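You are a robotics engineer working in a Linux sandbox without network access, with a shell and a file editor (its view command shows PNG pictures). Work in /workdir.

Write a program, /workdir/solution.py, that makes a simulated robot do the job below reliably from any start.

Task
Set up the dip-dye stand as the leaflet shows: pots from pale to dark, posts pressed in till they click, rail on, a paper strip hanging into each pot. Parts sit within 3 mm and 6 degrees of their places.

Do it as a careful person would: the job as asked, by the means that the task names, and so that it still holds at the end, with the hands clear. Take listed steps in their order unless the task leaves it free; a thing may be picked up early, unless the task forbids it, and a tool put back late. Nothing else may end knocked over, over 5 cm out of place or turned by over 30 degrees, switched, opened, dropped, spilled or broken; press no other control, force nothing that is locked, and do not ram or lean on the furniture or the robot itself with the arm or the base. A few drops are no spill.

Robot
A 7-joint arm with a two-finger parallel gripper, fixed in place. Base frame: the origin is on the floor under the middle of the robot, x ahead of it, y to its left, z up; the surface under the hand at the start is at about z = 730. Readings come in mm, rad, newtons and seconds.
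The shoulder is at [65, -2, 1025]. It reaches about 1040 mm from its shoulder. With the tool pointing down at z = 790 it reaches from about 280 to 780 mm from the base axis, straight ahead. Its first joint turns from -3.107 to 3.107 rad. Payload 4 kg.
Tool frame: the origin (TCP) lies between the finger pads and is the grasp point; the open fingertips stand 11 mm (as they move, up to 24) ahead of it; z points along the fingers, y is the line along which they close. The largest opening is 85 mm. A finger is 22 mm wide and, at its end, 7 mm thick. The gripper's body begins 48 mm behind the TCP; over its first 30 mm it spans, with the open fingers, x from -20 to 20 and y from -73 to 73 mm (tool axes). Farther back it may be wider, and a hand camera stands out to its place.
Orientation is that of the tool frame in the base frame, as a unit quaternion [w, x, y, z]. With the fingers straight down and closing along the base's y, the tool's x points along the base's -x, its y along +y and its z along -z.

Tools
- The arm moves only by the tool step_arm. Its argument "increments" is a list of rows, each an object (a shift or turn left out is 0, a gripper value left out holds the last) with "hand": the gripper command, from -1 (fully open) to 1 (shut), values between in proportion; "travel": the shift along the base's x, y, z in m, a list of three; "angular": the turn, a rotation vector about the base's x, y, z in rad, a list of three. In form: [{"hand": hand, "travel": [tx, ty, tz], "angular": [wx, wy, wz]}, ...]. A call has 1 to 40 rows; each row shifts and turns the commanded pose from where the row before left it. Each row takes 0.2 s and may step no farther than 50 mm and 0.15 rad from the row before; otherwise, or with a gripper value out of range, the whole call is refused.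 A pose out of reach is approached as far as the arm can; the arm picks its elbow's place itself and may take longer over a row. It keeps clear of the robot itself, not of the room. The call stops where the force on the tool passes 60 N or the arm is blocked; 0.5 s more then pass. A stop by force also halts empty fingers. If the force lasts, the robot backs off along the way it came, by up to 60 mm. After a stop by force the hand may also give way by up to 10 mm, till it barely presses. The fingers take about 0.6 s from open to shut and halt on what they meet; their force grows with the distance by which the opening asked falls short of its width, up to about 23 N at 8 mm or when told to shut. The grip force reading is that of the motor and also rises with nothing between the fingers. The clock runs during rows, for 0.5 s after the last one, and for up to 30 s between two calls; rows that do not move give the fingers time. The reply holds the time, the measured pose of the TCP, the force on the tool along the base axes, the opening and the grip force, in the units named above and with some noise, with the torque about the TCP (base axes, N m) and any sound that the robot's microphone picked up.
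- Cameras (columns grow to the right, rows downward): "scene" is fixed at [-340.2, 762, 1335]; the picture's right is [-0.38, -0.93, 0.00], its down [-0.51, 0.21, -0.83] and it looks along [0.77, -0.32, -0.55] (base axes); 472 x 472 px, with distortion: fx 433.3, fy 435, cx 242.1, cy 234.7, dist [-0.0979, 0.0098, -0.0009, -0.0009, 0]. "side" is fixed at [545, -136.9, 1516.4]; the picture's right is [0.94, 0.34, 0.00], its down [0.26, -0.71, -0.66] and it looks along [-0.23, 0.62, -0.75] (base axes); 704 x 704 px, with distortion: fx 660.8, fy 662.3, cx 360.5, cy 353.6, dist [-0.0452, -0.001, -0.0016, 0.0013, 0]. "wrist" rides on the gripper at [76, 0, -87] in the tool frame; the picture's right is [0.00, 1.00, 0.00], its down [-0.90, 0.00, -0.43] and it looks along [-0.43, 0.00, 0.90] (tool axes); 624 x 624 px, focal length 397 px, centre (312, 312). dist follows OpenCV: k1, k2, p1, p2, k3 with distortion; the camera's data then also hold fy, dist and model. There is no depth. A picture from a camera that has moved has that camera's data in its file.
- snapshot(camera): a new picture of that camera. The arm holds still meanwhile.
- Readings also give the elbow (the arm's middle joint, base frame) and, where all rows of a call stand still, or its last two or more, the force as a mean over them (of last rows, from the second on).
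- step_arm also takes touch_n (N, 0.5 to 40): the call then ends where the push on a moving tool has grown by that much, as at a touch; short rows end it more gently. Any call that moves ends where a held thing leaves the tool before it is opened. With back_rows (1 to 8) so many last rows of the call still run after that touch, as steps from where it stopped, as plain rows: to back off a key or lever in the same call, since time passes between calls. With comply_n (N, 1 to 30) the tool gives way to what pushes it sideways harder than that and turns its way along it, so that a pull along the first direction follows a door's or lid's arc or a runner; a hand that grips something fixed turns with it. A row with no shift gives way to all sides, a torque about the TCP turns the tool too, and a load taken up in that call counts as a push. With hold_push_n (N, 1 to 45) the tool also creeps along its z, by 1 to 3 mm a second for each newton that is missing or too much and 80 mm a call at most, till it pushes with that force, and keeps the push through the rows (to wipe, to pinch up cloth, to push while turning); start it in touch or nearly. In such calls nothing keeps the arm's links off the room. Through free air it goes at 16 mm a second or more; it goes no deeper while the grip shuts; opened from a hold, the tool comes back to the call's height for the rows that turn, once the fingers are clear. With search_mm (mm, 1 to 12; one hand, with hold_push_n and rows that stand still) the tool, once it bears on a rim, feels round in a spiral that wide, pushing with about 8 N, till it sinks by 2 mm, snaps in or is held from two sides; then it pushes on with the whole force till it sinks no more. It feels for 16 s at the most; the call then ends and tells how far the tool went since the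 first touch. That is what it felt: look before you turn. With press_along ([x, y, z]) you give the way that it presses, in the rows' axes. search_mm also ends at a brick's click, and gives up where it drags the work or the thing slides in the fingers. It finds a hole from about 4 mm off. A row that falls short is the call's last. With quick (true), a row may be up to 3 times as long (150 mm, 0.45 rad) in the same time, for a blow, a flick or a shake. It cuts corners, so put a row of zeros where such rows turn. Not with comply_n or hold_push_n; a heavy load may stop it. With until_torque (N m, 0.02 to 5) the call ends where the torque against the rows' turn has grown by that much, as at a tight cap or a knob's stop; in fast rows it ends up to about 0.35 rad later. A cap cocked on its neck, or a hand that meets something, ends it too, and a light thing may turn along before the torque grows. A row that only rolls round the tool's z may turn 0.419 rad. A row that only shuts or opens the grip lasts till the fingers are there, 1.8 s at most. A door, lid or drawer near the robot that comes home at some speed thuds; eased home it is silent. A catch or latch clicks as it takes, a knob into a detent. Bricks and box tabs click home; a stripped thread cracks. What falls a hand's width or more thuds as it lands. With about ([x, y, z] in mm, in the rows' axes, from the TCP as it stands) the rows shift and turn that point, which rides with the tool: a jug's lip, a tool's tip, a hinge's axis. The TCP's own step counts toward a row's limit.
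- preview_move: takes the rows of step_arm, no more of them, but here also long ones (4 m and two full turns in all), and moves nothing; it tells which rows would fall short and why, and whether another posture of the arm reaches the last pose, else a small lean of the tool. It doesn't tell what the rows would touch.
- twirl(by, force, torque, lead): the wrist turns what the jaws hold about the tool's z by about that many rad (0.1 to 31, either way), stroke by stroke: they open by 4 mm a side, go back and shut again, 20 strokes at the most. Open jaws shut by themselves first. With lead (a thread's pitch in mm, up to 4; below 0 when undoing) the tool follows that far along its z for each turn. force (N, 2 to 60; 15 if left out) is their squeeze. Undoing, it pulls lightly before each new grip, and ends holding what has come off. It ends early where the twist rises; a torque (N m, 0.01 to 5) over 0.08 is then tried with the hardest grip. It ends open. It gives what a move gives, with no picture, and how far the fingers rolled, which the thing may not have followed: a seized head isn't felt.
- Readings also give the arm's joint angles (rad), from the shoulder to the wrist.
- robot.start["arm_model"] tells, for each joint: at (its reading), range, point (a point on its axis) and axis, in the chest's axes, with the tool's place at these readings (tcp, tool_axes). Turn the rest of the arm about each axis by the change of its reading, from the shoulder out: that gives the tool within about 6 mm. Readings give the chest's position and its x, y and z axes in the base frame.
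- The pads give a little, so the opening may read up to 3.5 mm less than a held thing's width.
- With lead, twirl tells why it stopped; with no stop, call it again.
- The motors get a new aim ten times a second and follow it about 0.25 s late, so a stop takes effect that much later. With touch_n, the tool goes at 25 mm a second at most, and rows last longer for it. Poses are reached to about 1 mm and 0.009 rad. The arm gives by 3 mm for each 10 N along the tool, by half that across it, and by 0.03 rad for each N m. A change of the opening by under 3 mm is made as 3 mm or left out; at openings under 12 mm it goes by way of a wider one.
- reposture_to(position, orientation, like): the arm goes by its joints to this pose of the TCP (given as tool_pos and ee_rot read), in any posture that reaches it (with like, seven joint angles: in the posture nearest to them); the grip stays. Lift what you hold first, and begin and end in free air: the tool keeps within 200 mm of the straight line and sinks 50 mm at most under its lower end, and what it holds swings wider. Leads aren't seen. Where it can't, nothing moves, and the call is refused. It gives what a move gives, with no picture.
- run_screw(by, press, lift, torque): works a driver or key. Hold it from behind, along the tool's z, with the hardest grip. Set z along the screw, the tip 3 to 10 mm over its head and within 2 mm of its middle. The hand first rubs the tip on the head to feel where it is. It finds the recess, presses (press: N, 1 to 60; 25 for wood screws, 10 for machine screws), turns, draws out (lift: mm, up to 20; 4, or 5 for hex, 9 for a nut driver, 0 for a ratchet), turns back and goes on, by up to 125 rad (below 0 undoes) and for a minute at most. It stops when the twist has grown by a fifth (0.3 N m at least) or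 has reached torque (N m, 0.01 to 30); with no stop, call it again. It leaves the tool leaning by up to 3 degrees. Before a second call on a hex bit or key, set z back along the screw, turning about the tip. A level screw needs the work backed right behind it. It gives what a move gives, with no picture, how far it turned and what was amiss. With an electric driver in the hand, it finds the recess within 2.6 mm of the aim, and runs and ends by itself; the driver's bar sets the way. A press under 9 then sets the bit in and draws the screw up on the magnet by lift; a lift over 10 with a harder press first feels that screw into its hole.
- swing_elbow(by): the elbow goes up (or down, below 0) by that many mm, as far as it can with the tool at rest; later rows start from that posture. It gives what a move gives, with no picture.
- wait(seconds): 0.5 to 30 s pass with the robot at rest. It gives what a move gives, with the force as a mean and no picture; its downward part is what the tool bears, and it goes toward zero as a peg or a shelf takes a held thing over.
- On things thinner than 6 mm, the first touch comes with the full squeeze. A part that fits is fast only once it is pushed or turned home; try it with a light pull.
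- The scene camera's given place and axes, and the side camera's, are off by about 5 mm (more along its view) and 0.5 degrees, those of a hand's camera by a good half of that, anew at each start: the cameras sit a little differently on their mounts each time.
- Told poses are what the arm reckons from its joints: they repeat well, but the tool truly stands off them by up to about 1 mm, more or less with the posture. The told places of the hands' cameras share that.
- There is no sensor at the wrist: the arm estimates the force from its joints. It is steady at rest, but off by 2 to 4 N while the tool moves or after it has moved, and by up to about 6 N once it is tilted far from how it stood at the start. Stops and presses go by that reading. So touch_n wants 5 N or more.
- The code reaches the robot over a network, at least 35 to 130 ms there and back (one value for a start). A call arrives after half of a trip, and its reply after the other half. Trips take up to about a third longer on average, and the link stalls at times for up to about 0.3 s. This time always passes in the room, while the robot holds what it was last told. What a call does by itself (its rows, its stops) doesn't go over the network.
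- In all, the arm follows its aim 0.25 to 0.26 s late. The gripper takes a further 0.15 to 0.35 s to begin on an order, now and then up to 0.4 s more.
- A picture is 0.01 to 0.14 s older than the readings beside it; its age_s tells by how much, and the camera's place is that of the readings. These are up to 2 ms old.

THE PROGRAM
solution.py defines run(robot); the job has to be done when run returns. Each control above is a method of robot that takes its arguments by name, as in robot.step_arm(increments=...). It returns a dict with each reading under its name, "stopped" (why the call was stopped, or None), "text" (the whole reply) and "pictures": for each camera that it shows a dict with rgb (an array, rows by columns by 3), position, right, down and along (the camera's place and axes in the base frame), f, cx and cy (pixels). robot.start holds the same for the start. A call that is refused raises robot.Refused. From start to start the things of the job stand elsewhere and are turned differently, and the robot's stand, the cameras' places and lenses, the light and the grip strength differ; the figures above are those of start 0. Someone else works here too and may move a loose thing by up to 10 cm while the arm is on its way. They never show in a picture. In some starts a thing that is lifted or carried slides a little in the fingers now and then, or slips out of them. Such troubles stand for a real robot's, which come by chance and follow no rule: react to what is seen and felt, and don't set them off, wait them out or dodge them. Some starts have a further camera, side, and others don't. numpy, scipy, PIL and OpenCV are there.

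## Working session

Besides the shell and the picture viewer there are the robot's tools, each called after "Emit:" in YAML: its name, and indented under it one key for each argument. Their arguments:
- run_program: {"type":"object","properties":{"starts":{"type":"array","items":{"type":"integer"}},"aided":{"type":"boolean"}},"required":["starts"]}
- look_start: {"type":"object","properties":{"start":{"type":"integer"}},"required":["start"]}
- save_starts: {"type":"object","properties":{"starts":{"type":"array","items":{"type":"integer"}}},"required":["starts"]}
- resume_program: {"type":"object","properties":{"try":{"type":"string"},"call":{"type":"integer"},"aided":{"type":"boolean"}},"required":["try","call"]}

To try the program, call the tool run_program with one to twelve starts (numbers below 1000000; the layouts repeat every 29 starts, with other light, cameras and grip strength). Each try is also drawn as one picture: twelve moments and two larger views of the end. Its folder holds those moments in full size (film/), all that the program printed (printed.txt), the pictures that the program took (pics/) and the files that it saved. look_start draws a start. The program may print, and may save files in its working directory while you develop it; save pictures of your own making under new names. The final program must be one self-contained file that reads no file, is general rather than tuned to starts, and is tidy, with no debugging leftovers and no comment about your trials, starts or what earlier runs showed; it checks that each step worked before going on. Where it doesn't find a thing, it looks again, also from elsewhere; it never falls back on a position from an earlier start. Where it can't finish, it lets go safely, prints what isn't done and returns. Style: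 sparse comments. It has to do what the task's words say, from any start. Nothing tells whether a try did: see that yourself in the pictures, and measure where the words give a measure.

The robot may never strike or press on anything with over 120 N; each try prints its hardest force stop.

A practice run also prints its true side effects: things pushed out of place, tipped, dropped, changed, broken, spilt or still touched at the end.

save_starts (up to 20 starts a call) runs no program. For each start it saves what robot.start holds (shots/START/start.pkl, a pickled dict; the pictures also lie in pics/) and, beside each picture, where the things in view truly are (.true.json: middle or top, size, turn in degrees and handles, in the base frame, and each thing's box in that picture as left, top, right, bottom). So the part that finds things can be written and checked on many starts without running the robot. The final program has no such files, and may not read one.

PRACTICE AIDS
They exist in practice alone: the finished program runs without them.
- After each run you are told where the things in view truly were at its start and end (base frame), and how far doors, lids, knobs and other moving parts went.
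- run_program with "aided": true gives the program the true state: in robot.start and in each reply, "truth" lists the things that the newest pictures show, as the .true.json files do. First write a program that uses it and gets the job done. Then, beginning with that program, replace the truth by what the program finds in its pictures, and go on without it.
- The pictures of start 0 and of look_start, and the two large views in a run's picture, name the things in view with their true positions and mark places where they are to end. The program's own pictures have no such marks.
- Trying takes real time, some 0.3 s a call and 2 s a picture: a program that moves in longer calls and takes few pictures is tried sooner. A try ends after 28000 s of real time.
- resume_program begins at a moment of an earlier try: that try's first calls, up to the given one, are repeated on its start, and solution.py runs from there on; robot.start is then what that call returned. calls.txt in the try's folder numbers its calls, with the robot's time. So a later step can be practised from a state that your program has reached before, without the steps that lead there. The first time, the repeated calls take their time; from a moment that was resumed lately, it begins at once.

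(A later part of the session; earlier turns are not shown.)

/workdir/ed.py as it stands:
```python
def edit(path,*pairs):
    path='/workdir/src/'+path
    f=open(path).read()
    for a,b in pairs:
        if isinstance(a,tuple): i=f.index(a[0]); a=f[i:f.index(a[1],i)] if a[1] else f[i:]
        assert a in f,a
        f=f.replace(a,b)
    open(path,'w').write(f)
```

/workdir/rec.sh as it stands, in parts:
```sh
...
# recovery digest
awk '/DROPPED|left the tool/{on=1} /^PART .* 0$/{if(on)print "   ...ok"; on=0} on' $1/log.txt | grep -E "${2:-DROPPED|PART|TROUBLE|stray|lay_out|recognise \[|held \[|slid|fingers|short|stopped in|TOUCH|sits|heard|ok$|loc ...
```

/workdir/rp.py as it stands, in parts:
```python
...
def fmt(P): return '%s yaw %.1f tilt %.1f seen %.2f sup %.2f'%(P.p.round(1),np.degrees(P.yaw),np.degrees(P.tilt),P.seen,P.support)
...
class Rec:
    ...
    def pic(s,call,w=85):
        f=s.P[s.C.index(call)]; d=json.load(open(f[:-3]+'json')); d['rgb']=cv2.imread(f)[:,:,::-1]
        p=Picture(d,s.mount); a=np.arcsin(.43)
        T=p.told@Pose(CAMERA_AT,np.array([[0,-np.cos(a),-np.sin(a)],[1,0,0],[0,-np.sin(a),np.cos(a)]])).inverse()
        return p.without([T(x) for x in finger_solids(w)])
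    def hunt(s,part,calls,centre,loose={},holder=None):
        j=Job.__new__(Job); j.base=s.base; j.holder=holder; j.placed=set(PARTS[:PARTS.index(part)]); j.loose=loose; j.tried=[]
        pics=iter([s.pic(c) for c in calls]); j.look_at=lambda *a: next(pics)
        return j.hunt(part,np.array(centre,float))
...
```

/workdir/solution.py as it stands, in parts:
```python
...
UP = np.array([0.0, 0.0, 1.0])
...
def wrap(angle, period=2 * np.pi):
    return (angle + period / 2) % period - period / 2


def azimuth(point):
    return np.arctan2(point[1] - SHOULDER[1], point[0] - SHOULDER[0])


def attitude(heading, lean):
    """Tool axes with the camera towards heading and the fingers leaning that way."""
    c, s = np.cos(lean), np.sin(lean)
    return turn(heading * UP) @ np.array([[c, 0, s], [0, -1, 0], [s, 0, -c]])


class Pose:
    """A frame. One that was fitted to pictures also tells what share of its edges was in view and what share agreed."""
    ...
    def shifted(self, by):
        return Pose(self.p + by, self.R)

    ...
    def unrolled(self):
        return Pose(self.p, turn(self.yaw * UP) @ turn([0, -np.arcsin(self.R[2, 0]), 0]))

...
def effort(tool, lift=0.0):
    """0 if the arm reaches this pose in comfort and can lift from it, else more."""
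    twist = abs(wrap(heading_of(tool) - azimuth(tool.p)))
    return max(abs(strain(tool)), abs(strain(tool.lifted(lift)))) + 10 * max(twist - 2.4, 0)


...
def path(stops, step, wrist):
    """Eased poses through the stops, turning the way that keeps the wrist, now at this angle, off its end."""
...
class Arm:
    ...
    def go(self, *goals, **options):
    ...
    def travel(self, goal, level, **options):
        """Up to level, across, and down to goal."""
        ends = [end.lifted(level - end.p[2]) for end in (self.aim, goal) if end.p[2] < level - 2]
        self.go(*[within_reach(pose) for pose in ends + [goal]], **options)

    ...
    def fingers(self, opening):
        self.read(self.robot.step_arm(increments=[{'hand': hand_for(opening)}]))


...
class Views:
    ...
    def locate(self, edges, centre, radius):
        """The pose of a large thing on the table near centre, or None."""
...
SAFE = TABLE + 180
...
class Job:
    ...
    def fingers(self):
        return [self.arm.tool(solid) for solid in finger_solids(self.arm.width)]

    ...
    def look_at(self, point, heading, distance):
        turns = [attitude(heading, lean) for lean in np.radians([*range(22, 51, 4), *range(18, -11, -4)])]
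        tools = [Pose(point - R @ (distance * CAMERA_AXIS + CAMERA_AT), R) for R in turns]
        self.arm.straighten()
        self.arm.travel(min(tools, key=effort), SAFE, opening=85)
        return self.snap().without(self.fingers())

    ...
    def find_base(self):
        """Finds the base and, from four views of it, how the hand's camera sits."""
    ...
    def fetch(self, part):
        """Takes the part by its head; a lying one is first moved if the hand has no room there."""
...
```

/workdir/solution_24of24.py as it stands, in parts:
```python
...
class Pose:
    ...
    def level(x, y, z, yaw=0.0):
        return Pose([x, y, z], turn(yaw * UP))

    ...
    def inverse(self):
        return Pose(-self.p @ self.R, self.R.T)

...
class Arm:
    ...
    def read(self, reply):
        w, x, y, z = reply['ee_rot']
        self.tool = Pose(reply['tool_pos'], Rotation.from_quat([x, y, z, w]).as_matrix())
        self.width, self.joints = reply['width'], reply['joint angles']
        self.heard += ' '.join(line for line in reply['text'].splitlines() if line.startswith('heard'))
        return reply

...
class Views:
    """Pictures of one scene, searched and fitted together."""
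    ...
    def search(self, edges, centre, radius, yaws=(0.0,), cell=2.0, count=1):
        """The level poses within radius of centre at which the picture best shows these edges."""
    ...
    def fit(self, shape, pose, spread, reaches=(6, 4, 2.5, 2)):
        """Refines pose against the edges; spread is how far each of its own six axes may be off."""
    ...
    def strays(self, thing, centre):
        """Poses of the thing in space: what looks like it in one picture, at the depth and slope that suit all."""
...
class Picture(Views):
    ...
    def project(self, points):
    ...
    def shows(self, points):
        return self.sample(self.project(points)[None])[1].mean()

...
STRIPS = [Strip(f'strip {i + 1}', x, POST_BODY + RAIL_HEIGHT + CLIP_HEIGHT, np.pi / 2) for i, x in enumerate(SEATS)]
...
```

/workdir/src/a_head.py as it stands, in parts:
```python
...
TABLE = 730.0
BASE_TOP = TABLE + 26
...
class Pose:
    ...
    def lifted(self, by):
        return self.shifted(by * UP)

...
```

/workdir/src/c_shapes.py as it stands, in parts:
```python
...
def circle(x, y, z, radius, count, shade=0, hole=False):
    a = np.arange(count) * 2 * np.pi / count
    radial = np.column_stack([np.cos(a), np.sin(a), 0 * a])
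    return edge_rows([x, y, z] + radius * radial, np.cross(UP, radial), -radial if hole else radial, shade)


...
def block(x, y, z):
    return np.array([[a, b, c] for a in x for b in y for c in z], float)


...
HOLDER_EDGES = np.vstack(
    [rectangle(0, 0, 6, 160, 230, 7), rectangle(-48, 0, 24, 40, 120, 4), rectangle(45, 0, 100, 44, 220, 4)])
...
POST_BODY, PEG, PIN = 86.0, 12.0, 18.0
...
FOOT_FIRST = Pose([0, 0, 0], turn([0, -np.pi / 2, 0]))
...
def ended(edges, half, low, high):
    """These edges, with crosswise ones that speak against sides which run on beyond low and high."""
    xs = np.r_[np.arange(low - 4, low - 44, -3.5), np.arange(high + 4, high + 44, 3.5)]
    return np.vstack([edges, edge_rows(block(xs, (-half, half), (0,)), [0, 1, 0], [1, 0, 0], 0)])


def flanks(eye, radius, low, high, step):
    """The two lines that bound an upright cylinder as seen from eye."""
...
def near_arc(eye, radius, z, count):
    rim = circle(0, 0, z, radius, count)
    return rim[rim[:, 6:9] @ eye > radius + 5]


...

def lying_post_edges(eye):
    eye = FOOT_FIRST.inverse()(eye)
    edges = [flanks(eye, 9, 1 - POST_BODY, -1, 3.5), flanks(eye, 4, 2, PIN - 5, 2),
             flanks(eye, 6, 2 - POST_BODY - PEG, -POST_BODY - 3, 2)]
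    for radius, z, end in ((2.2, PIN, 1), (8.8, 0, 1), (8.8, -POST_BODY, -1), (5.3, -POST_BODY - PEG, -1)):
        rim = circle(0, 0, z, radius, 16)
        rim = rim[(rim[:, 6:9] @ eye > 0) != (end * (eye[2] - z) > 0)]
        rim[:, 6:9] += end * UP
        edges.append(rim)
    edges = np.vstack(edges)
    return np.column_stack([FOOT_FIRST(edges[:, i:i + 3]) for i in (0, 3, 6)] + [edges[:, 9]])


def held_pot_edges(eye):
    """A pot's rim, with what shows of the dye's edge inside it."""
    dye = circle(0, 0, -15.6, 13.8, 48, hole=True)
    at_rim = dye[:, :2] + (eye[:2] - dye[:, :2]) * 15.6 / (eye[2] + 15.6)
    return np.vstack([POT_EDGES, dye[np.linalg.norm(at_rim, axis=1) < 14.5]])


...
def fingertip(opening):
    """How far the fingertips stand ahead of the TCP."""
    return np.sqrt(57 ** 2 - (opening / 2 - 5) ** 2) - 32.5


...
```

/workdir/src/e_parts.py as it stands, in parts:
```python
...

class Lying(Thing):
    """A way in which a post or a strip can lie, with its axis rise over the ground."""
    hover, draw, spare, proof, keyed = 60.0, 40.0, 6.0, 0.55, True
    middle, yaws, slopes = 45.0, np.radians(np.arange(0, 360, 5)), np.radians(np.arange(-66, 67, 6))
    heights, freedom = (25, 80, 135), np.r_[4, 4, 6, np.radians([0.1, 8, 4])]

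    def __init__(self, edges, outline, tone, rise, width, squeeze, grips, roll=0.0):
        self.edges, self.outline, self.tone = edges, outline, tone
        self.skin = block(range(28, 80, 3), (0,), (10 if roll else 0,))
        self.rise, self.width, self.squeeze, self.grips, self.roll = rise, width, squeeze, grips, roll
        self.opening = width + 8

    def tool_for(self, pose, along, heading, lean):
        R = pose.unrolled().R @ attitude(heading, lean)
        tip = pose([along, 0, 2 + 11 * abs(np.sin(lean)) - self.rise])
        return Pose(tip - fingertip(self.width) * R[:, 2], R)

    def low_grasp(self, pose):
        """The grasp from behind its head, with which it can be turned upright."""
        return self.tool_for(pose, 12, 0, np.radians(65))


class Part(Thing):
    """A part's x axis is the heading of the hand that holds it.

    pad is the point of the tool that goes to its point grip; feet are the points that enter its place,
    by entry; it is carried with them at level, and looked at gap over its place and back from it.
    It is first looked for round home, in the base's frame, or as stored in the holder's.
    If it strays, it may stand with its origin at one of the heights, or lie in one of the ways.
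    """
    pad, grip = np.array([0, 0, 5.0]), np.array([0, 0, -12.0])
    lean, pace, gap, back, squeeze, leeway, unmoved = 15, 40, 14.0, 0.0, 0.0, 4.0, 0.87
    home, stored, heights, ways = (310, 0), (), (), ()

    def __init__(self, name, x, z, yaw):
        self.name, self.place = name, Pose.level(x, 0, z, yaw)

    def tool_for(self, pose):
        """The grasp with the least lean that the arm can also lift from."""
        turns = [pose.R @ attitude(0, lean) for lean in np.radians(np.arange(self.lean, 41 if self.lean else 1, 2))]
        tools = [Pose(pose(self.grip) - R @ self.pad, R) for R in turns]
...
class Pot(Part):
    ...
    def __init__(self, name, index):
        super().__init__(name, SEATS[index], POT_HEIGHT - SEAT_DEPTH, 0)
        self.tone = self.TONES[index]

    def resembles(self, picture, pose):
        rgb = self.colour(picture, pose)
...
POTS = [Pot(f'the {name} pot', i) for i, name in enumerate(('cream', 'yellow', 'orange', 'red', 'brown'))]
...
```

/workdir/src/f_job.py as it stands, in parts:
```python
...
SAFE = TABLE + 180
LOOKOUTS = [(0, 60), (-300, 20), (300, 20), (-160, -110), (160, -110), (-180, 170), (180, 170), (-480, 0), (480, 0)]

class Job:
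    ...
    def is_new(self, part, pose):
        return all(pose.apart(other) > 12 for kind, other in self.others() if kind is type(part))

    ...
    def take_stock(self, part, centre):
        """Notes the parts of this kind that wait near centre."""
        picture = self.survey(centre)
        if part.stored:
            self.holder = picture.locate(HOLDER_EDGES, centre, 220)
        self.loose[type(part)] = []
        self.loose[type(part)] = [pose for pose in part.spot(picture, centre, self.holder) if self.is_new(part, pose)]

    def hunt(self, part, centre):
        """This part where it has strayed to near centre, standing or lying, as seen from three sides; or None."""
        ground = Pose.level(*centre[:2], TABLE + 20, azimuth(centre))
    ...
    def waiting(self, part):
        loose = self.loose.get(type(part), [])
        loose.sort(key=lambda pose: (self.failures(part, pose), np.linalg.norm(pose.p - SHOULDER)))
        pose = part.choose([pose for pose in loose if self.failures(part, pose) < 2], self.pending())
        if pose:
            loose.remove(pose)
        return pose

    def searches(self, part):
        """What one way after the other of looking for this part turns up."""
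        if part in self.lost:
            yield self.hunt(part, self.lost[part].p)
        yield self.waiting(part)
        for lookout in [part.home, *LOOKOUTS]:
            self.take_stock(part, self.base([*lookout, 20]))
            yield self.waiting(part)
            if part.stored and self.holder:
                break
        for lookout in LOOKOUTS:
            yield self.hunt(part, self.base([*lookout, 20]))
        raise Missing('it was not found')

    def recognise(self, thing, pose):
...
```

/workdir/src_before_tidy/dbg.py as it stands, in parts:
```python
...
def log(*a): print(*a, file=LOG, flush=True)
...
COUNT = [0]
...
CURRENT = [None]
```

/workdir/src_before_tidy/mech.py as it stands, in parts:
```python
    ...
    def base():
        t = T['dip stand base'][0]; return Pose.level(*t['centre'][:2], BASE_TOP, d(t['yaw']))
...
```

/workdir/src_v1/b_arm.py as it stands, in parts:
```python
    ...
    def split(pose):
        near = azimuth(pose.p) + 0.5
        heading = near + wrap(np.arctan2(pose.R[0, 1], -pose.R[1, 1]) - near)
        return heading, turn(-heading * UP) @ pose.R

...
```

View /workdir/pics/v1.png

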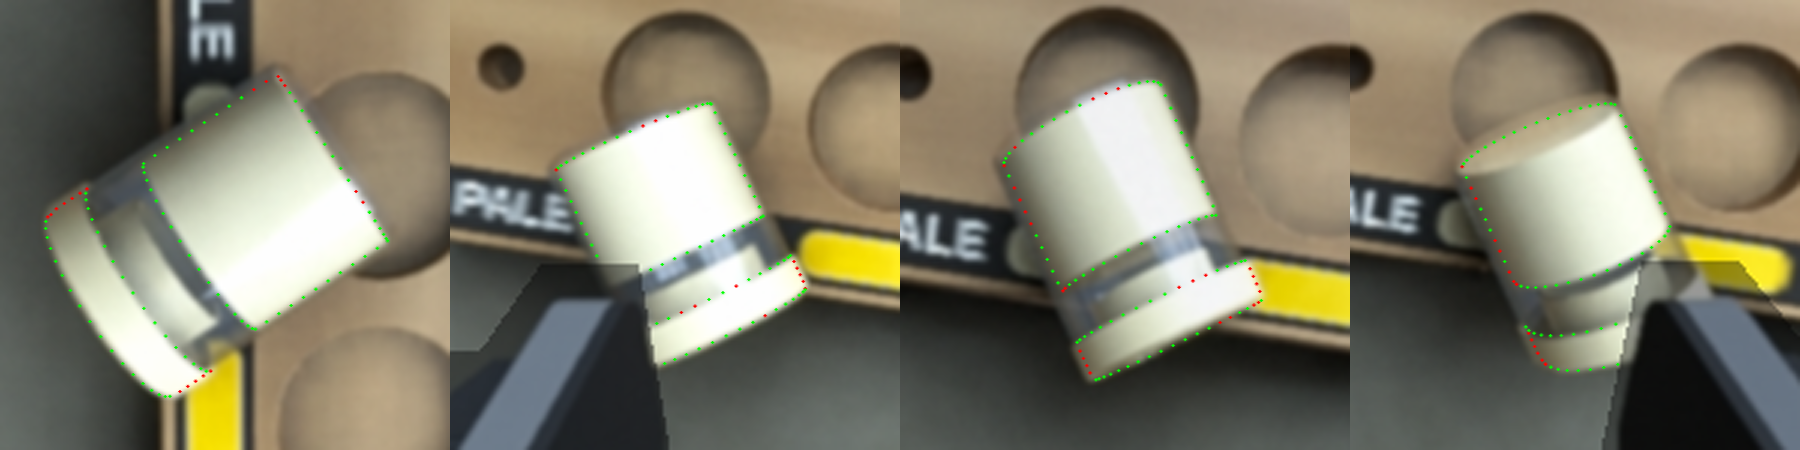

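```bash
cd /workdir && grep -n snapshot runs/028_start143/calls.txt | tail -32 | cut -d: -f2 | tr '\n' ';'; cat > /tmp/a.py <<'E'
exec(open('/workdir/rp.py').read().split("if __name__")[0])
r=Rec('028_start143'); print(fmt(r.base), r.base.inverse()([602,58,850]))
C=[c for c in r.C if c>244]
for c in C:
    p=r.pic(c); print(c,p.project(np.array([602,58,850.])).round(),p.shows(np.array([[602,58,850.]])),end='; ')
print()
b=r.hunt(STRIPS[4],C[6:9],r.base([300,20,20])); print(b and fmt(b))
E
python /tmp/a.py
```

```text
223 394.1 s snapshot;225 397.4 s snapshot;230 405.1 s snapshot;242 420.8 s snapshot;244 423.4 s snapshot;246 427.0 s snapshot;248 428.6 s snapshot;250 431.0 s snapshot;252 463.7 s snapshot;254 465.3 s snapshot;256 466.9 s snapshot;258 501.9 s snapshot;260 503.6 s snapshot;262 505.6 s snapshot;264 538.4 s snapshot;266 540.0 s snapshot;268 541.6 s snapshot;270 574.7 s snapshot;272 576.3 s snapshot;274 577.9 s snapshot;276 610.0 s snapshot;278 612.0 s snapshot;280 613.9 s snapshot;282 647.7 s snapshot;284 649.4 s snapshot;286 651.2 s snapshot;288 684.8 s snapshot;290 686.6 s snapshot;292 688.4 s snapshot;294 725.2 s snapshot;296 727.0 s snapshot;298 728.8 s snapshot;[372.2 351.9 756. ] yaw -25.5 tilt 0.0 seen 0.00 sup 0.00 [ 333.94 -166.48   94.  ]
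246 [785. 548.] 0.0; 248 [962. 368.] 0.0; 250 [1126.  550.] 0.0; 252 [1004.  937.] 0.0; 254 [1020.  674.] 0.0; 256 [1314.  935.] 0.0; 258 [402. 515.] 1.0; 260 [578. 296.] 1.0; 262 [737. 515.] 0.0; 264 [889. 502.] 0.0; 266 [1162.  369.] 0.0; 268 [1192.  497.] 0.0; 270 [443. 212.] 1.0; 272 [740. -48.] 0.0; 274 [804. 213.] 0.0; 276 [931. 919.] 0.0; 278 [1112.  722.] 0.0; 280 [1244.  914.] 0.0; 282 [625. 704.] 0.0; 284 [803. 496.] 0.0; 286 [953. 702.] 0.0; 288 [ 975. 1244.] 0.0; 290 [1053.  999.] 0.0; 292 [1283. 1261.] 0.0; 294 [228. 679.] 0.0; 296 [398. 470.] 1.0; 298 [560. 679.] 0.0; 
   stray 25 2 [559.4 165.9 745.4] yaw 37.9 tilt 0.9 seen 0.80 sup 0.53 0.5 True 
None
```

```bash
cd /workdir && cp -r src src_before_pot && cp solution.py solution_10of12.py && cat > /tmp/e.py <<'E'
import sys; sys.path.insert(0,'/workdir')
from ed import edit
edit('c_shapes.py',
(('def lying_post_edges','def held_pot_edges'),'''def lying_edges(sides, ends, rings, eye):
    """A round part on its side, from the flanks, the ends and the rings that it has when upright."""
    eye = FOOT_FIRST.inverse()(eye)
    edges = [flanks(eye, *side) for side in sides] + [near_arc(eye, *ring) for ring in rings]
    for radius, z, way, count in ends:
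        rim = circle(0, 0, z, radius, count)
        rim = rim[(rim[:, 6:9] @ eye > 0) != (way * (eye[2] - z) > 0)]
        rim[:, 6:9] += way * UP
        edges.append(rim)
    edges = np.vstack(edges)
    return np.column_stack([FOOT_FIRST(edges[:, i:i + 3]) for i in (0, 3, 6)] + [edges[:, 9]])


def lying_post_edges(eye):
    foot = -POST_BODY - PEG
    sides = (9, 1 - POST_BODY, -1, 3.5), (4, 2, PIN - 5, 2), (6, foot + 2, -POST_BODY - 3, 2)
    ends = (2.2, PIN, 1, 16), (8.8, 0, 1, 16), (8.8, -POST_BODY, -1, 16), (5.3, foot, -1, 16)
    return lying_edges(sides, ends, (), eye)


def lying_pot_edges(eye):
    """The outlines of its collar and of the dye."""
    sides, ends = ((22.9, -9, -1.5, 2), (20.5, -52, -23, 2.5)), ((22.3, 0, 1, 40), (20.4, -53.3, -1, 40))
    return lying_edges(sides, ends, ((22.9, -9.7, 32), (20.5, -22, 32)), eye)


'''))
edit('e_parts.py',
(('class Lying','class Part'),'''class Lying(Thing):
    """A way in which a part can lie, with its axis rise over the ground.

    It can be gripped at these places along it; one that lies on edge is let down turned by roll.
    """
    hover, draw, spare, proof, keyed = 60.0, 40.0, 6.0, 0.55, True
    middle, yaws, slopes = 45.0, np.radians(np.arange(0, 360, 5)), np.radians(np.arange(-66, 67, 6))
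    heights, freedom, least_lean = (25, 80, 135), np.r_[4, 4, 6, np.radians([0.1, 8, 4])], 65

    def __init__(self, edges, outline, tone, rise, width, squeeze, grips, roll=0.0):
        self.edges, self.outline, self.tone = edges, outline, tone
        self.skin = block(range(28, 80, 3), (0,), (10 if roll else 0,))
        self.rise, self.width, self.squeeze, self.grips, self.roll = rise, width, squeeze, grips, roll
        self.opening = width + 8

    def tool_for(self, pose, along, heading, lean):
        R = pose.unrolled().R @ attitude(heading, lean)
        tip = pose([along, 0, 2 + 11 * abs(np.sin(lean)) - self.rise])
        return Pose(tip - fingertip(self.width) * R[:, 2], R)

    def low_grasp(self, pose, lean=np.radians(65)):
        """The grasp from behind its head, with which it can be turned upright."""
        return self.tool_for(pose, 12, 0, lean)

    def low_leans(self, pose):
        """The leans of that grasp that the wrist manages: the fewer, the more the head points aside."""
        most = np.interp(abs(wrap(pose.yaw - azimuth(pose.p))), [0.9, 2.4], [68, 35]) - np.degrees(pose.R[2, 0])
        return np.radians([lean for lean in range(65, self.least_lean - 1, -5) if lean <= most and not self.roll])


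class LyingPot(Lying):
    middle, slopes, heights, least_lean = 27.0, np.radians(np.arange(-36, 37, 6)), (35,), 30

    def __init__(self, tone):
        outline = ended(lying_pot_edges([self.middle, 0, 300]), 21, 20, 35, 12)
        super().__init__(lying_pot_edges, outline, tone, rise=22.5, width=45, squeeze=0, grips=(20,))
        self.skin, self.opening = block(range(3, 8), range(-6, 7, 3), (22.5,)), 57

    def low_grasp(self, pose, lean=np.radians(45)):
        return self.tool_for(pose, 20, 0, lean).shifted(max(12 - 11 * np.sin(lean), 0) * pose.R[:, 2])


'''.replace("ended(lying_pot_edges([self.middle, 0, 300]), 21, 20, 35, 12)","lying_pot_edges([self.middle, 0, 300])")),
("        self.tone = self.TONES[index]\n","        self.tone = self.TONES[index]\n        self.ways = [LyingPot(self.tone)]\n"))
edit('f_job.py',
("LOOKOUTS = [(0, 60), (-300, 20), (300, 20), (-160, -110), (160, -110), (-180, 170), (180, 170), (-480, 0), (480, 0)]",
 "LOOKOUTS = [(0, 60)] + [(s * x, y) for x, y in ((300, 20), (160, -110), (180, 170), (360, -150), (480, 0))\n                        for s in (-1, 1)]"),
('''        """Notes the parts of this kind that wait near centre."""''','''        """Notes the parts of this kind that wait near centre, and gives the picture."""'''),
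("self.holder = picture.locate(HOLDER_EDGES, centre, 220)\n","self.holder = picture.locate(HOLDER_EDGES, centre, 220) or self.holder\n"),
("if self.is_new(part, pose)]\n\n    def hunt","if self.is_new(part, pose)]\n        return picture\n\n    def hunt"),
('''            if part.stored and self.holder:
                break
''','''            if part.stored and self.holder:
                for slot in self.holder(part.stored):
                    self.take_stock(part, slot)
                    yield self.waiting(part)
                break
'''))
E
python /tmp/e.py; cat > /tmp/a.py <<'E'
exec(open('/workdir/rp.py').read().split("if __name__")[0])
r=Rec('028_start137')
t=time.time()
b=r.hunt(POTS[0],(28,30,32),(320,480,800)); print(b and fmt(b), time.time()-t)
E
python /tmp/a.py
```

```text
   resembles [141.51 125.67 100.36] [6, 23, 23, 19, 10]
   resembles [153.09 139.39 119.16] [4, 27, 27, 20, 10]
   resembles [177.92 154.78 121.97] [4, 20, 19, 17, 15]
   resembles [127.64 112.14  88.47] [8, 23, 23, 19, 9]
   resembles [158.53 143.28 119.53] [4, 25, 25, 19, 12]
   resembles [175.58 152.94 119.7 ] [5, 19, 18, 18, 15]
   resembles [138.71 121.61  95.22] [7, 22, 21, 18, 10]
   resembles [175.16 159.58 135.83] [2, 26, 25, 20, 13]
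   resembles None False
   resembles [173.18 186.61 175.14] [2, 41, 42, 33, 21]
   resembles [140.47 137.48 120.47] [3, 34, 35, 25, 11]
   resembles [169.48 157.91 130.34] [2, 25, 26, 21, 14]
   resembles [39.14 60.2  89.25] [42, 538, 609, 429, 186]
   resembles [43.15 65.51 95.18] [40, 506, 581, 410, 187]
   resembles [56.3  70.56 82.16] [32, 178, 227, 167, 157]
   resembles [44.34 62.5  69.13] [37, 197, 256, 243, 234]
   resembles [48.55 71.85 82.97] [34, 254, 333, 299, 226]
   resembles [68.08 76.46 79.08] [28, 71, 81, 65, 39]
   resembles None False
   resembles [211.75 123.84  26.8 ] [42, 18, 0, 30, 38]
   resembles [224.39 133.05  39.04] [37, 19, 0, 27, 36]
   resembles [153.93 133.62 101.71] [6, 19, 18, 18, 13]
   resembles [121.69 109.8   92.4 ] [7, 29, 29, 20, 7]
   resembles [165.27 145.81 113.59] [5, 20, 19, 18, 14]
   resembles [154.66 136.73 109.04] [5, 22, 21, 18, 12]
   resembles [120.56 104.35  81.51] [10, 23, 23, 19, 8]
   resembles None False
   resembles [172.09 149.61 113.04] [5, 18, 17, 18, 16]
   resembles [125.18 111.39  92.03] [7, 26, 26, 19, 7]
   resembles [168.16 150.79 117.68] [4, 20, 20, 19, 15]
   resembles [147.98 126.03 133.04] [7, 40, 37, 22, 9]
   resembles [136.38 127.54 109.07] [5, 30, 30, 22, 9]
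   resembles [162.02 146.51 128.5 ] [3, 28, 27, 19, 11]
   resembles [137.21 125.07  97.97] [6, 23, 24, 21, 11]
   resembles [119.36 108.03  90.37] [8, 29, 29, 21, 7]
   resembles [102.03  94.53  82.51] [10, 36, 37, 25, 5]
   resembles None False
   resembles [211.77 123.83  26.92] [42, 18, 0, 30, 38]
   resembles [224.41 133.07  39.03] [37, 19, 0, 27, 36]
   resembles [140.15 121.82  95.16] [7, 21, 21, 18, 11]
   resembles [154.61 137.93 114.55] [4, 24, 24, 18, 11]
   resembles [152.54 131.8  104.24] [6, 21, 20, 17, 11]
   resembles [175.95 150.48 114.37] [6, 18, 16, 17, 16]
   resembles [171.24 151.92 126.53] [3, 24, 23, 18, 13]
   resembles [123.2  105.28  85.1 ] [9, 25, 23, 17, 7]
   resembles [204.99 212.89 203.23] [1, 42, 43, 32, 23]
   resembles [152.59 162.36 151.6 ] [2, 41, 43, 31, 17]
   resembles [147.86 142.78 127.22] [3, 34, 35, 24, 11]
   resembles None False
   resembles [68.04 65.8  60.77] [22, 55, 57, 38, 6]
   resembles [20.11 22.51 25.45] [90, 167, 183, 133, 87]
   resembles [164.91 140.98 106.91] [6, 18, 17, 17, 15]
   resembles [154.79 136.81 113.66] [4, 24, 23, 18, 11]
   resembles [157.93 143.71 116.  ] [4, 23, 23, 20, 13]
None 7.5428626537323
```

```bash
cd /workdir && sed -i "/log('   resembles'/d" src/e_parts.py && cat > /tmp/a.py <<'E'
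exec(open('/workdir/rp.py').read().split("if __name__")[0])
r=Rec('028_start137')
V=Views([r.pic(c) for c in (28,30,32)]); w=POTS[0].ways[0]
T=V.fit(w.edges,Pose.level(308.8,423.6,779,np.radians(86)),w.freedom); print(fmt(T),T([27,0,0]))
edges=w.outline-np.r_[27,np.zeros(9)]
for p in V.pictures:
    print([(round(s,2),f.p.round(),round(np.degrees(f.yaw))) for s,f in p.search(edges,[320,480,765],170,w.yaws,count=6)])
for q in V.strays(w,[320,480,765]): print(fmt(q))
E
python /tmp/a.py | sed 's/np.float64//g;s/array//g'
```

```text
[308.1 423.3 778.6] yaw 85.9 tilt 1.6 seen 0.87 sup 0.80 [310.04 450.27 777.84]
[((0.54), ([360., 444., 765.]), 10), ((0.54), ([402., 404., 765.]), 55), ((0.53), ([310., 450., 765.]), -90), ((0.51), ([320., 470., 765.]), 55), ((0.49), ([446., 372., 765.]), 55), ((0.48), ([412., 428., 765.]), -95)]
[((0.71), ([188., 570., 765.]), -60), ((0.58), ([314., 470., 765.]), 60), ((0.51), ([398., 404., 765.]), 55), ((0.47), ([356., 438., 765.]), 45), ((0.47), ([434., 380., 765.]), 10), ((0.42), ([312., 450., 765.]), -85)]
[((0.58), ([314., 466., 765.]), -95), ((0.56), ([176., 568., 765.]), -155), ((0.48), ([354., 462., 765.]), -80), ((0.47), ([192., 556., 765.]), -80), ((0.45), ([392., 418., 765.]), 5), ((0.45), ([194., 584., 765.]), 50)]
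[330.  438.7 750.6] yaw 9.6 tilt 2.7 seen 0.96 sup 0.31
[387.8 378.6 754.4] yaw 56.3 tilt 4.9 seen 1.00 sup 0.34
[307.2 433.7 761.1] yaw 79.3 tilt 35.1 seen 0.90 sup 0.36
[323.7 486.6 746.2] yaw -111.4 tilt 39.5 seen 0.99 sup 0.46
[433.8 344.9 750.2] yaw 54.4 tilt 2.3 seen 0.79 sup 0.34
[410.8 378.  746.1] yaw 87.3 tilt 5.8 seen 0.99 sup 0.27
[180.7 581.7 769.6] yaw -60.1 tilt 28.2 seen 0.72 sup 0.31
[323.7 485.3 747.1] yaw -119.7 tilt 47.9 seen 0.98 sup 0.40
[383.6 383.3 760.7] yaw 48.4 tilt 12.9 seen 1.00 sup 0.28
[338.8 418.3 760.6] yaw 46.9 tilt 10.6 seen 0.96 sup 0.33
[486.9 388.1 751.7] yaw -166.6 tilt 5.0 seen 0.73 sup 0.25
[311.6 490.  756.5] yaw -91.9 tilt 32.0 seen 0.98 sup 0.27
[323.6 486.6 746.3] yaw -111.1 tilt 38.9 seen 0.99 sup 0.45
[193.7 574.1 785.2] yaw -157.7 tilt 38.8 seen 0.67 sup 0.34
[370.8 423.4 731.7] yaw 106.7 tilt 18.8 seen 1.00 sup 0.22
[184.6 577.7 779.3] yaw -62.5 tilt 37.5 seen 0.67 sup 0.40
[375.4 401.5 737.4] yaw 15.4 tilt 19.0 seen 1.00 sup 0.31
[181.  566.2 772.9] yaw 42.6 tilt 39.8 seen 0.67 sup 0.28
```

```bash
cd /workdir && cat > src/h_dbg.py <<'E'


RNG = np.random.default_rng()
def tip_over(job, part, xy, low=True):
    arm = job.arm
    at = job.base([*xy, 0])
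    ground = BASE_TOP if abs(xy[1]) < 70 and abs(xy[0]) < 200 else TABLE
    head = azimuth(at) + RNG.uniform(-1.6, 1.6)
    for _ in range(200):
        head = azimuth(at) + RNG.uniform(-2.2, 2.2)
        lean = RNG.choice([-50, -50, -50])
        R = attitude(head, np.radians(lean))
        goal = Pose([at[0], at[1], ground + 60], R)
        if effort(goal, 100) == 0: break
    arm.travel(goal.lifted(100), SAFE + 30, step=30)
    arm.go(goal, step=20)
    arm.fingers(75)
    arm.go(goal.lifted(100), step=30)
    log('DROPPED', part.name, xy, np.degrees(head - azimuth(at)))
    return at

def run(robot):
    job = Job(robot)
    job.find_base()
    spots = [(-140, -5), (-30, 15), (90, -20), (-170, -95), (-60, -90), (60, -90), (-215, 60)]
    RNG.shuffle(spots)
    for part, xy in zip(POTS, spots):
        try:
            CURRENT[0] = part
            job.placed = set()
            job.pending = lambda: POTS[POTS.index(part):]
            job.fetch(part)
            at = tip_over(job, part, xy)
            job.held = job.hold = None
            ground = Pose.level(*(at[:2] + RNG.uniform(-40, 40, 2)), TABLE + 20, azimuth(at))
            robot.wait(seconds=2)
            log('VIEWS', POTS.index(part), COUNT[0] + 1, *ground.p[:2])
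            for x, y in ((0, -100), (-130, 0), (0, 100)): job.look_at(ground([x, y, 0]), ground.yaw, 330)
        except Trouble as t:
            print('trouble', t)
E
cd src && cat a_head.py dbg.py [b-f]_*.py h_dbg.py > ../solution.py
```

```text
(no output)
```

Emit:
run_program:
  starts: [87,88,89,90]
  aided: true

```text
start 87: the program crashed; ended at 176 s after 92 calls; force stops 0; side effects: dip pot red is still touched; picture: runs/029_start87/film.png
truly, at the start (base frame, mm): dip stand base middle [351.0, 461.0, 743.0], turned -42.0 degrees; cream dye pot middle [234.0, 708.0, 762.0], turned -46.0 degrees; yellow dye pot middle [70.0, 676.0, 762.0], turned -46.0 degrees; orange dye pot middle [132.0, 611.0, 762.0], turned -46.0 degrees; red dye pot middle [171.0, 773.0, 762.0], turned -46.0 degrees; brown dye pot middle [152.0, 692.0, 762.0], turned -46.0 degrees; slotted rail middle [437.0, 555.0, 736.0], turned -48.0 degrees; paper strip middle [577.0, 168.0, 796.0], turned -43.0 degrees; paper strip middle [606.0, 199.0, 796.0], turned -43.0 degrees; paper strip middle [634.0, 230.0, 796.0], turned -43.0 degrees; paper strip middle [663.0, 260.0, 796.0], turned -43.0 degrees; paper strip middle [692.0, 291.0, 796.0], turned -43.0 degrees; rail post middle [543.0, 267.0, 799.0], turned -43.0 degrees; rail post middle [590.0, 319.0, 799.0], turned -43.0 degrees; strip holder middle [601.0, 260.0, 780.0], turned -43.0 degrees
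truly, at the end (base frame, mm): dip stand base middle [351.0, 461.0, 743.0], turned -42.0 degrees; cream dye pot middle [219.0, 446.0, 753.0], turned 59.0 degrees; yellow dye pot middle [400.0, 416.0, 775.0], turned 47.0 degrees; orange dye pot middle [343.0, 488.0, 777.0], turned -145.0 degrees; red dye pot middle [178.0, 723.0, 918.0], turned -66.0 degrees; brown dye pot middle [152.0, 692.0, 762.0], turned -46.0 degrees; slotted rail middle [437.0, 555.0, 736.0], turned -48.0 degrees; paper strip middle [577.0, 168.0, 796.0], turned -43.0 degrees; paper strip middle [606.0, 199.0, 796.0], turned -43.0 degrees; paper strip middle [634.0, 230.0, 796.0], turned -43.0 degrees; paper strip middle [663.0, 260.0, 796.0], turned -43.0 degrees; paper strip middle [692.0, 291.0, 796.0], turned -43.0 degrees; rail post middle [543.0, 267.0, 799.0], turned -43.0 degrees; rail post middle [590.0, 319.0, 799.0], turned -43.0 degrees; dye tray middle [152.0, 692.0, 736.0], turned -46.0 degrees; orange t-shirt middle [104.0, 1028.0, 766.0], its own corners (two of the hem, then the upper outer ends) [[164.0, 975.0, 735.0], [107.0, 1021.0, 735.0], [139.0, 1132.0, 735.0], [89.0, 935.0, 735.0]], the middle of its top edge [61.0, 1104.0, 739.0], 21% lying open
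Traceback (most recent call last):
  File "solution.py", line 1412, in run
    at = tip_over(job, part, xy)
  File "solution.py", line 1394, in tip_over
    arm.travel(goal.lifted(100), SAFE + 30, step=30)
    ~~~~~~~~~~^^^^^^^^^^^^^^^^^^^^^^^^^^^^^^^^^^^^^^
  File "solution.py", line 231, in travel
    self.go(*[within_reach(pose) for pose in ends + [goal]], **options)
    ~~~~~~~^^^^^^^^^^^^^^^^^^^^^^^^^^^^^^^^^^^^^^^^^^^^^^^^^^^^^^^^^^^^
  File "solution.py", line 221, in go
    if not self.move(*way, **options):
           ~~~~~~~~~^^^^^^^^^^^^^^^^^
  File "solution.py", line 217, in move
    return all(self.send(poses[i:i + 40], opening, **options) for i in range(0, len(poses), 40))
  File "solution.py", line 217, in <genexpr>
    return all(self.send(poses[i:i + 40], opening, **options) for i in range(0, len(poses), 40))
               ~~~~~~~~~^^^^^^^^^^^^^^^^^^^^^^^^^^^^^^^^^^^^^
  File "solution.py", line 208, in send
    reply = self.read(self.robot.step_arm(increments=rows, **options))
                      ~~~~~~~~~~~~~~~~~~~^^^^^^^^^^^^^^^^^^^^^^^^^^^^
Refused: row 1 steps farther than a row can; nothing moved

start 88: the program ran to its end; ended at 201 s after 103 calls; force stops 0; side effects: none; picture: runs/029_start88/film.png
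truly, at the start (base frame, mm): dip stand base middle [354.0, 354.0, 743.0], turned -42.0 degrees; cream dye pot middle [198.0, 613.0, 762.0], turned -51.0 degrees; yellow dye pot middle [33.0, 594.0, 762.0], turned -51.0 degrees; orange dye pot middle [90.0, 524.0, 762.0], turned -51.0 degrees; red dye pot middle [141.0, 683.0, 762.0], turned -51.0 degrees; brown dye pot middle [115.0, 604.0, 762.0], turned -51.0 degrees; slotted rail middle [424.0, 421.0, 736.0], turned -44.0 degrees; paper strip middle [540.0, 67.0, 796.0], turned -59.0 degrees; paper strip middle [576.0, 89.0, 796.0], turned -59.0 degrees; paper strip middle [612.0, 110.0, 796.0], turned -59.0 degrees; paper strip middle [648.0, 132.0, 796.0], turned -59.0 degrees; paper strip middle [684.0, 154.0, 796.0], turned -59.0 degrees; rail post middle [534.0, 172.0, 799.0], turned -59.0 degrees; rail post middle [594.0, 208.0, 799.0], turned -59.0 degrees; strip holder middle [589.0, 149.0, 780.0], turned -59.0 degrees
truly, at the end (base frame, mm): dip stand base middle [354.0, 354.0, 743.0], turned -42.0 degrees; cream dye pot middle [215.0, 338.0, 753.0], turned -159.0 degrees; yellow dye pot middle [143.0, 369.0, 753.0], turned 174.0 degrees; orange dye pot middle [257.0, 421.0, 778.0], turned 30.0 degrees; red dye pot middle [321.0, 386.0, 775.0], turned 104.0 degrees; brown dye pot middle [323.0, 254.0, 753.0], turned 65.0 degrees; slotted rail middle [424.0, 421.0, 736.0], turned -44.0 degrees; paper strip middle [540.0, 67.0, 796.0], turned -59.0 degrees; paper strip middle [576.0, 89.0, 796.0], turned -59.0 degrees; paper strip middle [612.0, 110.0, 796.0], turned -59.0 degrees; paper strip middle [648.0, 132.0, 796.0], turned -59.0 degrees; paper strip middle [684.0, 154.0, 796.0], turned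 -59.0 degrees; rail post middle [534.0, 172.0, 799.0], turned -59.0 degrees; rail post middle [594.0, 208.0, 799.0], turned -59.0 degrees; dip stand leaflet middle [539.0, 589.0, 863.0], turned -44.0 degrees; dye tray middle [115.0, 604.0, 736.0], turned -51.0 degrees

start 89: the program crashed; ended at 37 s after 20 calls; force stops 0; side effects: dip pot cream is still touched; picture: runs/029_start89/film.png
truly, at the start (base frame, mm): dip stand base middle [246.0, 508.0, 743.0], turned -49.0 degrees; cream dye pot middle [116.0, 750.0, 762.0], turned -49.0 degrees; yellow dye pot middle [-49.0, 725.0, 762.0], turned -49.0 degrees; orange dye pot middle [11.0, 658.0, 762.0], turned -49.0 degrees; red dye pot middle [57.0, 818.0, 762.0], turned -49.0 degrees; brown dye pot middle [34.0, 738.0, 762.0], turned -49.0 degrees; slotted rail middle [355.0, 565.0, 736.0], turned -51.0 degrees; paper strip middle [456.0, 204.0, 796.0], turned -56.0 degrees; paper strip middle [491.0, 228.0, 796.0], turned -56.0 degrees; paper strip middle [526.0, 252.0, 796.0], turned -56.0 degrees; paper strip middle [560.0, 276.0, 796.0], turned -56.0 degrees; paper strip middle [595.0, 299.0, 796.0], turned -56.0 degrees; rail post middle [444.0, 309.0, 799.0], turned -56.0 degrees; rail post middle [502.0, 348.0, 799.0], turned -56.0 degrees; strip holder middle [500.0, 289.0, 780.0], turned -56.0 degrees
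truly, at the end (base frame, mm): dip stand base middle [246.0, 508.0, 743.0], turned -49.0 degrees; cream dye pot middle [103.0, 705.0, 918.0], turned -67.0 degrees; yellow dye pot middle [-49.0, 725.0, 762.0], turned -49.0 degrees; orange dye pot middle [11.0, 658.0, 762.0], turned -49.0 degrees; red dye pot middle [57.0, 818.0, 762.0], turned -49.0 degrees; brown dye pot middle [34.0, 738.0, 762.0], turned -49.0 degrees; slotted rail middle [355.0, 565.0, 736.0], turned -51.0 degrees; paper strip middle [456.0, 204.0, 796.0], turned -56.0 degrees; paper strip middle [491.0, 228.0, 796.0], turned -56.0 degrees; paper strip middle [526.0, 252.0, 796.0], turned -56.0 degrees; paper strip middle [560.0, 276.0, 796.0], turned -56.0 degrees; paper strip middle [595.0, 299.0, 796.0], turned -56.0 degrees; rail post middle [444.0, 309.0, 799.0], turned -56.0 degrees; rail post middle [502.0, 348.0, 799.0], turned -56.0 degrees; dye tray middle [34.0, 738.0, 736.0], turned -49.0 degrees; dip stand leaflet middle [448.0, 725.0, 863.0], turned -54.0 degrees
Traceback (most recent call last):
  File "solution.py", line 1412, in run
    at = tip_over(job, part, xy)
  File "solution.py", line 1394, in tip_over
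    arm.travel(goal.lifted(100), SAFE + 30, step=30)
    ~~~~~~~~~~^^^^^^^^^^^^^^^^^^^^^^^^^^^^^^^^^^^^^^
  File "solution.py", line 231, in travel
    self.go(*[within_reach(pose) for pose in ends + [goal]], **options)
    ~~~~~~~^^^^^^^^^^^^^^^^^^^^^^^^^^^^^^^^^^^^^^^^^^^^^^^^^^^^^^^^^^^^
  File "solution.py", line 221, in go
    if not self.move(*way, **options):
           ~~~~~~~~~^^^^^^^^^^^^^^^^^
  File "solution.py", line 217, in move
    return all(self.send(poses[i:i + 40], opening, **options) for i in range(0, len(poses), 40))
  File "solution.py", line 217, in <genexpr>
    return all(self.send(poses[i:i + 40], opening, **options) for i in range(0, len(poses), 40))
               ~~~~~~~~~^^^^^^^^^^^^^^^^^^^^^^^^^^^^^^^^^^^^^
  File "solution.py", line 208, in send
    reply = self.read(self.robot.step_arm(increments=rows, **options))
                      ~~~~~~~~~~~~~~~~~~~^^^^^^^^^^^^^^^^^^^^^^^^^^^^
Refused: row 1 steps farther than a row can; nothing moved

start 90: the program crashed; ended at 38 s after 21 calls; force stops 0; side effects: dip pot cream is still touched; picture: runs/029_start90/film.png
truly, at the start (base frame, mm): dip stand base middle [255.0, 476.0, 743.0], turned -52.0 degrees; cream dye pot middle [151.0, 776.0, 762.0], turned -49.0 degrees; yellow dye pot middle [-14.0, 753.0, 762.0], turned -49.0 degrees; orange dye pot middle [45.0, 684.0, 762.0], turned -49.0 degrees; red dye pot middle [92.0, 844.0, 762.0], turned -49.0 degrees; brown dye pot middle [69.0, 764.0, 762.0], turned -49.0 degrees; slotted rail middle [337.0, 587.0, 736.0], turned -56.0 degrees; paper strip middle [467.0, 206.0, 796.0], turned -45.0 degrees; paper strip middle [497.0, 235.0, 796.0], turned -45.0 degrees; paper strip middle [527.0, 265.0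, 796.0], turned -45.0 degrees; paper strip middle [556.0, 295.0, 796.0], turned -45.0 degrees; paper strip middle [586.0, 325.0, 796.0], turned -45.0 degrees; rail post middle [436.0, 306.0, 799.0], turned -45.0 degrees; rail post middle [486.0, 356.0, 799.0], turned -45.0 degrees; strip holder middle [495.0, 297.0, 780.0], turned -45.0 degrees
truly, at the end (base frame, mm): dip stand base middle [255.0, 476.0, 743.0], turned -52.0 degrees; cream dye pot middle [135.0, 723.0, 918.0], turned -59.0 degrees; yellow dye pot middle [-14.0, 753.0, 762.0], turned -49.0 degrees; orange dye pot middle [45.0, 684.0, 762.0], turned -49.0 degrees; red dye pot middle [92.0, 844.0, 762.0], turned -49.0 degrees; brown dye pot middle [69.0, 764.0, 762.0], turned -49.0 degrees; slotted rail middle [337.0, 587.0, 736.0], turned -56.0 degrees; paper strip middle [467.0, 206.0, 796.0], turned -45.0 degrees; paper strip middle [497.0, 235.0, 796.0], turned -45.0 degrees; paper strip middle [527.0, 265.0, 796.0], turned -45.0 degrees; paper strip middle [556.0, 295.0, 796.0], turned -45.0 degrees; paper strip middle [586.0, 325.0, 796.0], turned -45.0 degrees; rail post middle [436.0, 306.0, 799.0], turned -45.0 degrees; rail post middle [486.0, 356.0, 799.0], turned -45.0 degrees; dye tray middle [69.0, 764.0, 736.0], turned -49.0 degrees; dip stand leaflet middle [455.0, 731.0, 863.0], turned -42.0 degrees
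Traceback (most recent call last):
  File "solution.py", line 1412, in run
    at = tip_over(job, part, xy)
  File "solution.py", line 1394, in tip_over
    arm.travel(goal.lifted(100), SAFE + 30, step=30)
    ~~~~~~~~~~^^^^^^^^^^^^^^^^^^^^^^^^^^^^^^^^^^^^^^
  File "solution.py", line 231, in travel
    self.go(*[within_reach(pose) for pose in ends + [goal]], **options)
    ~~~~~~~^^^^^^^^^^^^^^^^^^^^^^^^^^^^^^^^^^^^^^^^^^^^^^^^^^^^^^^^^^^^
  File "solution.py", line 221, in go
    if not self.move(*way, **options):
           ~~~~~~~~~^^^^^^^^^^^^^^^^^
  File "solution.py", line 217, in move
    return all(self.send(poses[i:i + 40], opening, **options) for i in range(0, len(poses), 40))
  File "solution.py", line 217, in <genexpr>
    return all(self.send(poses[i:i + 40], opening, **options) for i in range(0, len(poses), 40))
               ~~~~~~~~~^^^^^^^^^^^^^^^^^^^^^^^^^^^^^^^^^^^^^
  File "solution.py", line 208, in send
    reply = self.read(self.robot.step_arm(increments=rows, **options))
                      ~~~~~~~~~~~~~~~~~~~^^^^^^^^^^^^^^^^^^^^^^^^^^^^
Refused: row 1 steps farther than a row can; nothing moved
```

```bash
cd /workdir && python - <<'E'
from ed import edit
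edit('h_dbg.py',("RNG.uniform(-2.2, 2.2)\n        lean = RNG.choice([-50, -50, -50])","RNG.uniform(-1.3, 1.3)\n        lean = RNG.choice([-35, 68])"),
("except Trouble as t:\n            print('trouble', t)","except (Trouble, robot.Refused) as t:\n            print('trouble', t)\n            return"))
E
cd src && cat a_head.py dbg.py [b-f]_*.py h_dbg.py > ../solution.py; grep -h "VIEWS\|DROPPED" ../runs/029_start8[78]/log.txt; tail -3 ../runs/029_start89/log.txt
```

```text
DROPPED the cream pot (-60, -90) 83.46474440620705
VIEWS 0 14 223.99475787331005 398.14418769644175
DROPPED the yellow pot (90, -20) 90.83849585337572
VIEWS 1 19 393.24290254236223 386.2891794307817
DROPPED the orange pot (-30, 15) -120.52016931085873
VIEWS 2 25 331.3919925997016 492.18115818896854
DROPPED the cream pot (-60, -90) 55.132120562805504
VIEWS 0 8 249.81067318887605 322.97330593977455
DROPPED the yellow pot (-170, -95) 18.99959503470633
VIEWS 1 13 175.80126966891004 368.9015752681691
DROPPED the orange pot (-140, -5) 49.57426477441147
VIEWS 2 18 282.92786987560953 430.7758030298221
DROPPED the red pot (-30, 15) 97.34120491444227
VIEWS 3 23 307.8626012402254 397.65996038723586
DROPPED the brown pot (60, -90) 114.46437897107343
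VIEWS 4 28 344.2471794697205 254.72623864625086
  fingers 0.0 w 43.6 [115.6 749.  783.5]
  send 2 {} None to [116.  749.  803.1] err [-0.4 -0.4  0.8] [-0.21 -0.11  0.15] F [1.0, 0.3, -1.6] w 43.6 q [ 1.5  1.1 -0.   0.8  0.   1.   0. ] t 32.4 
  send 40 {} None to [ 69.1 594.7 940. ] err [ 34.7 113.7  -0.1] [ 27.6  -37.68  57.59] F [1.0, 0.9, -0.2] w 43.6 q [ 1.5  1.2  0.2  0.  -0.2  1.8 -0.3] t 37.0 out of reach, approached as far as the arm can: row 18 (row 18: joint 4 at its end (1 is at the shoulder); short by 3.0 mm and 0.052 rad)
```

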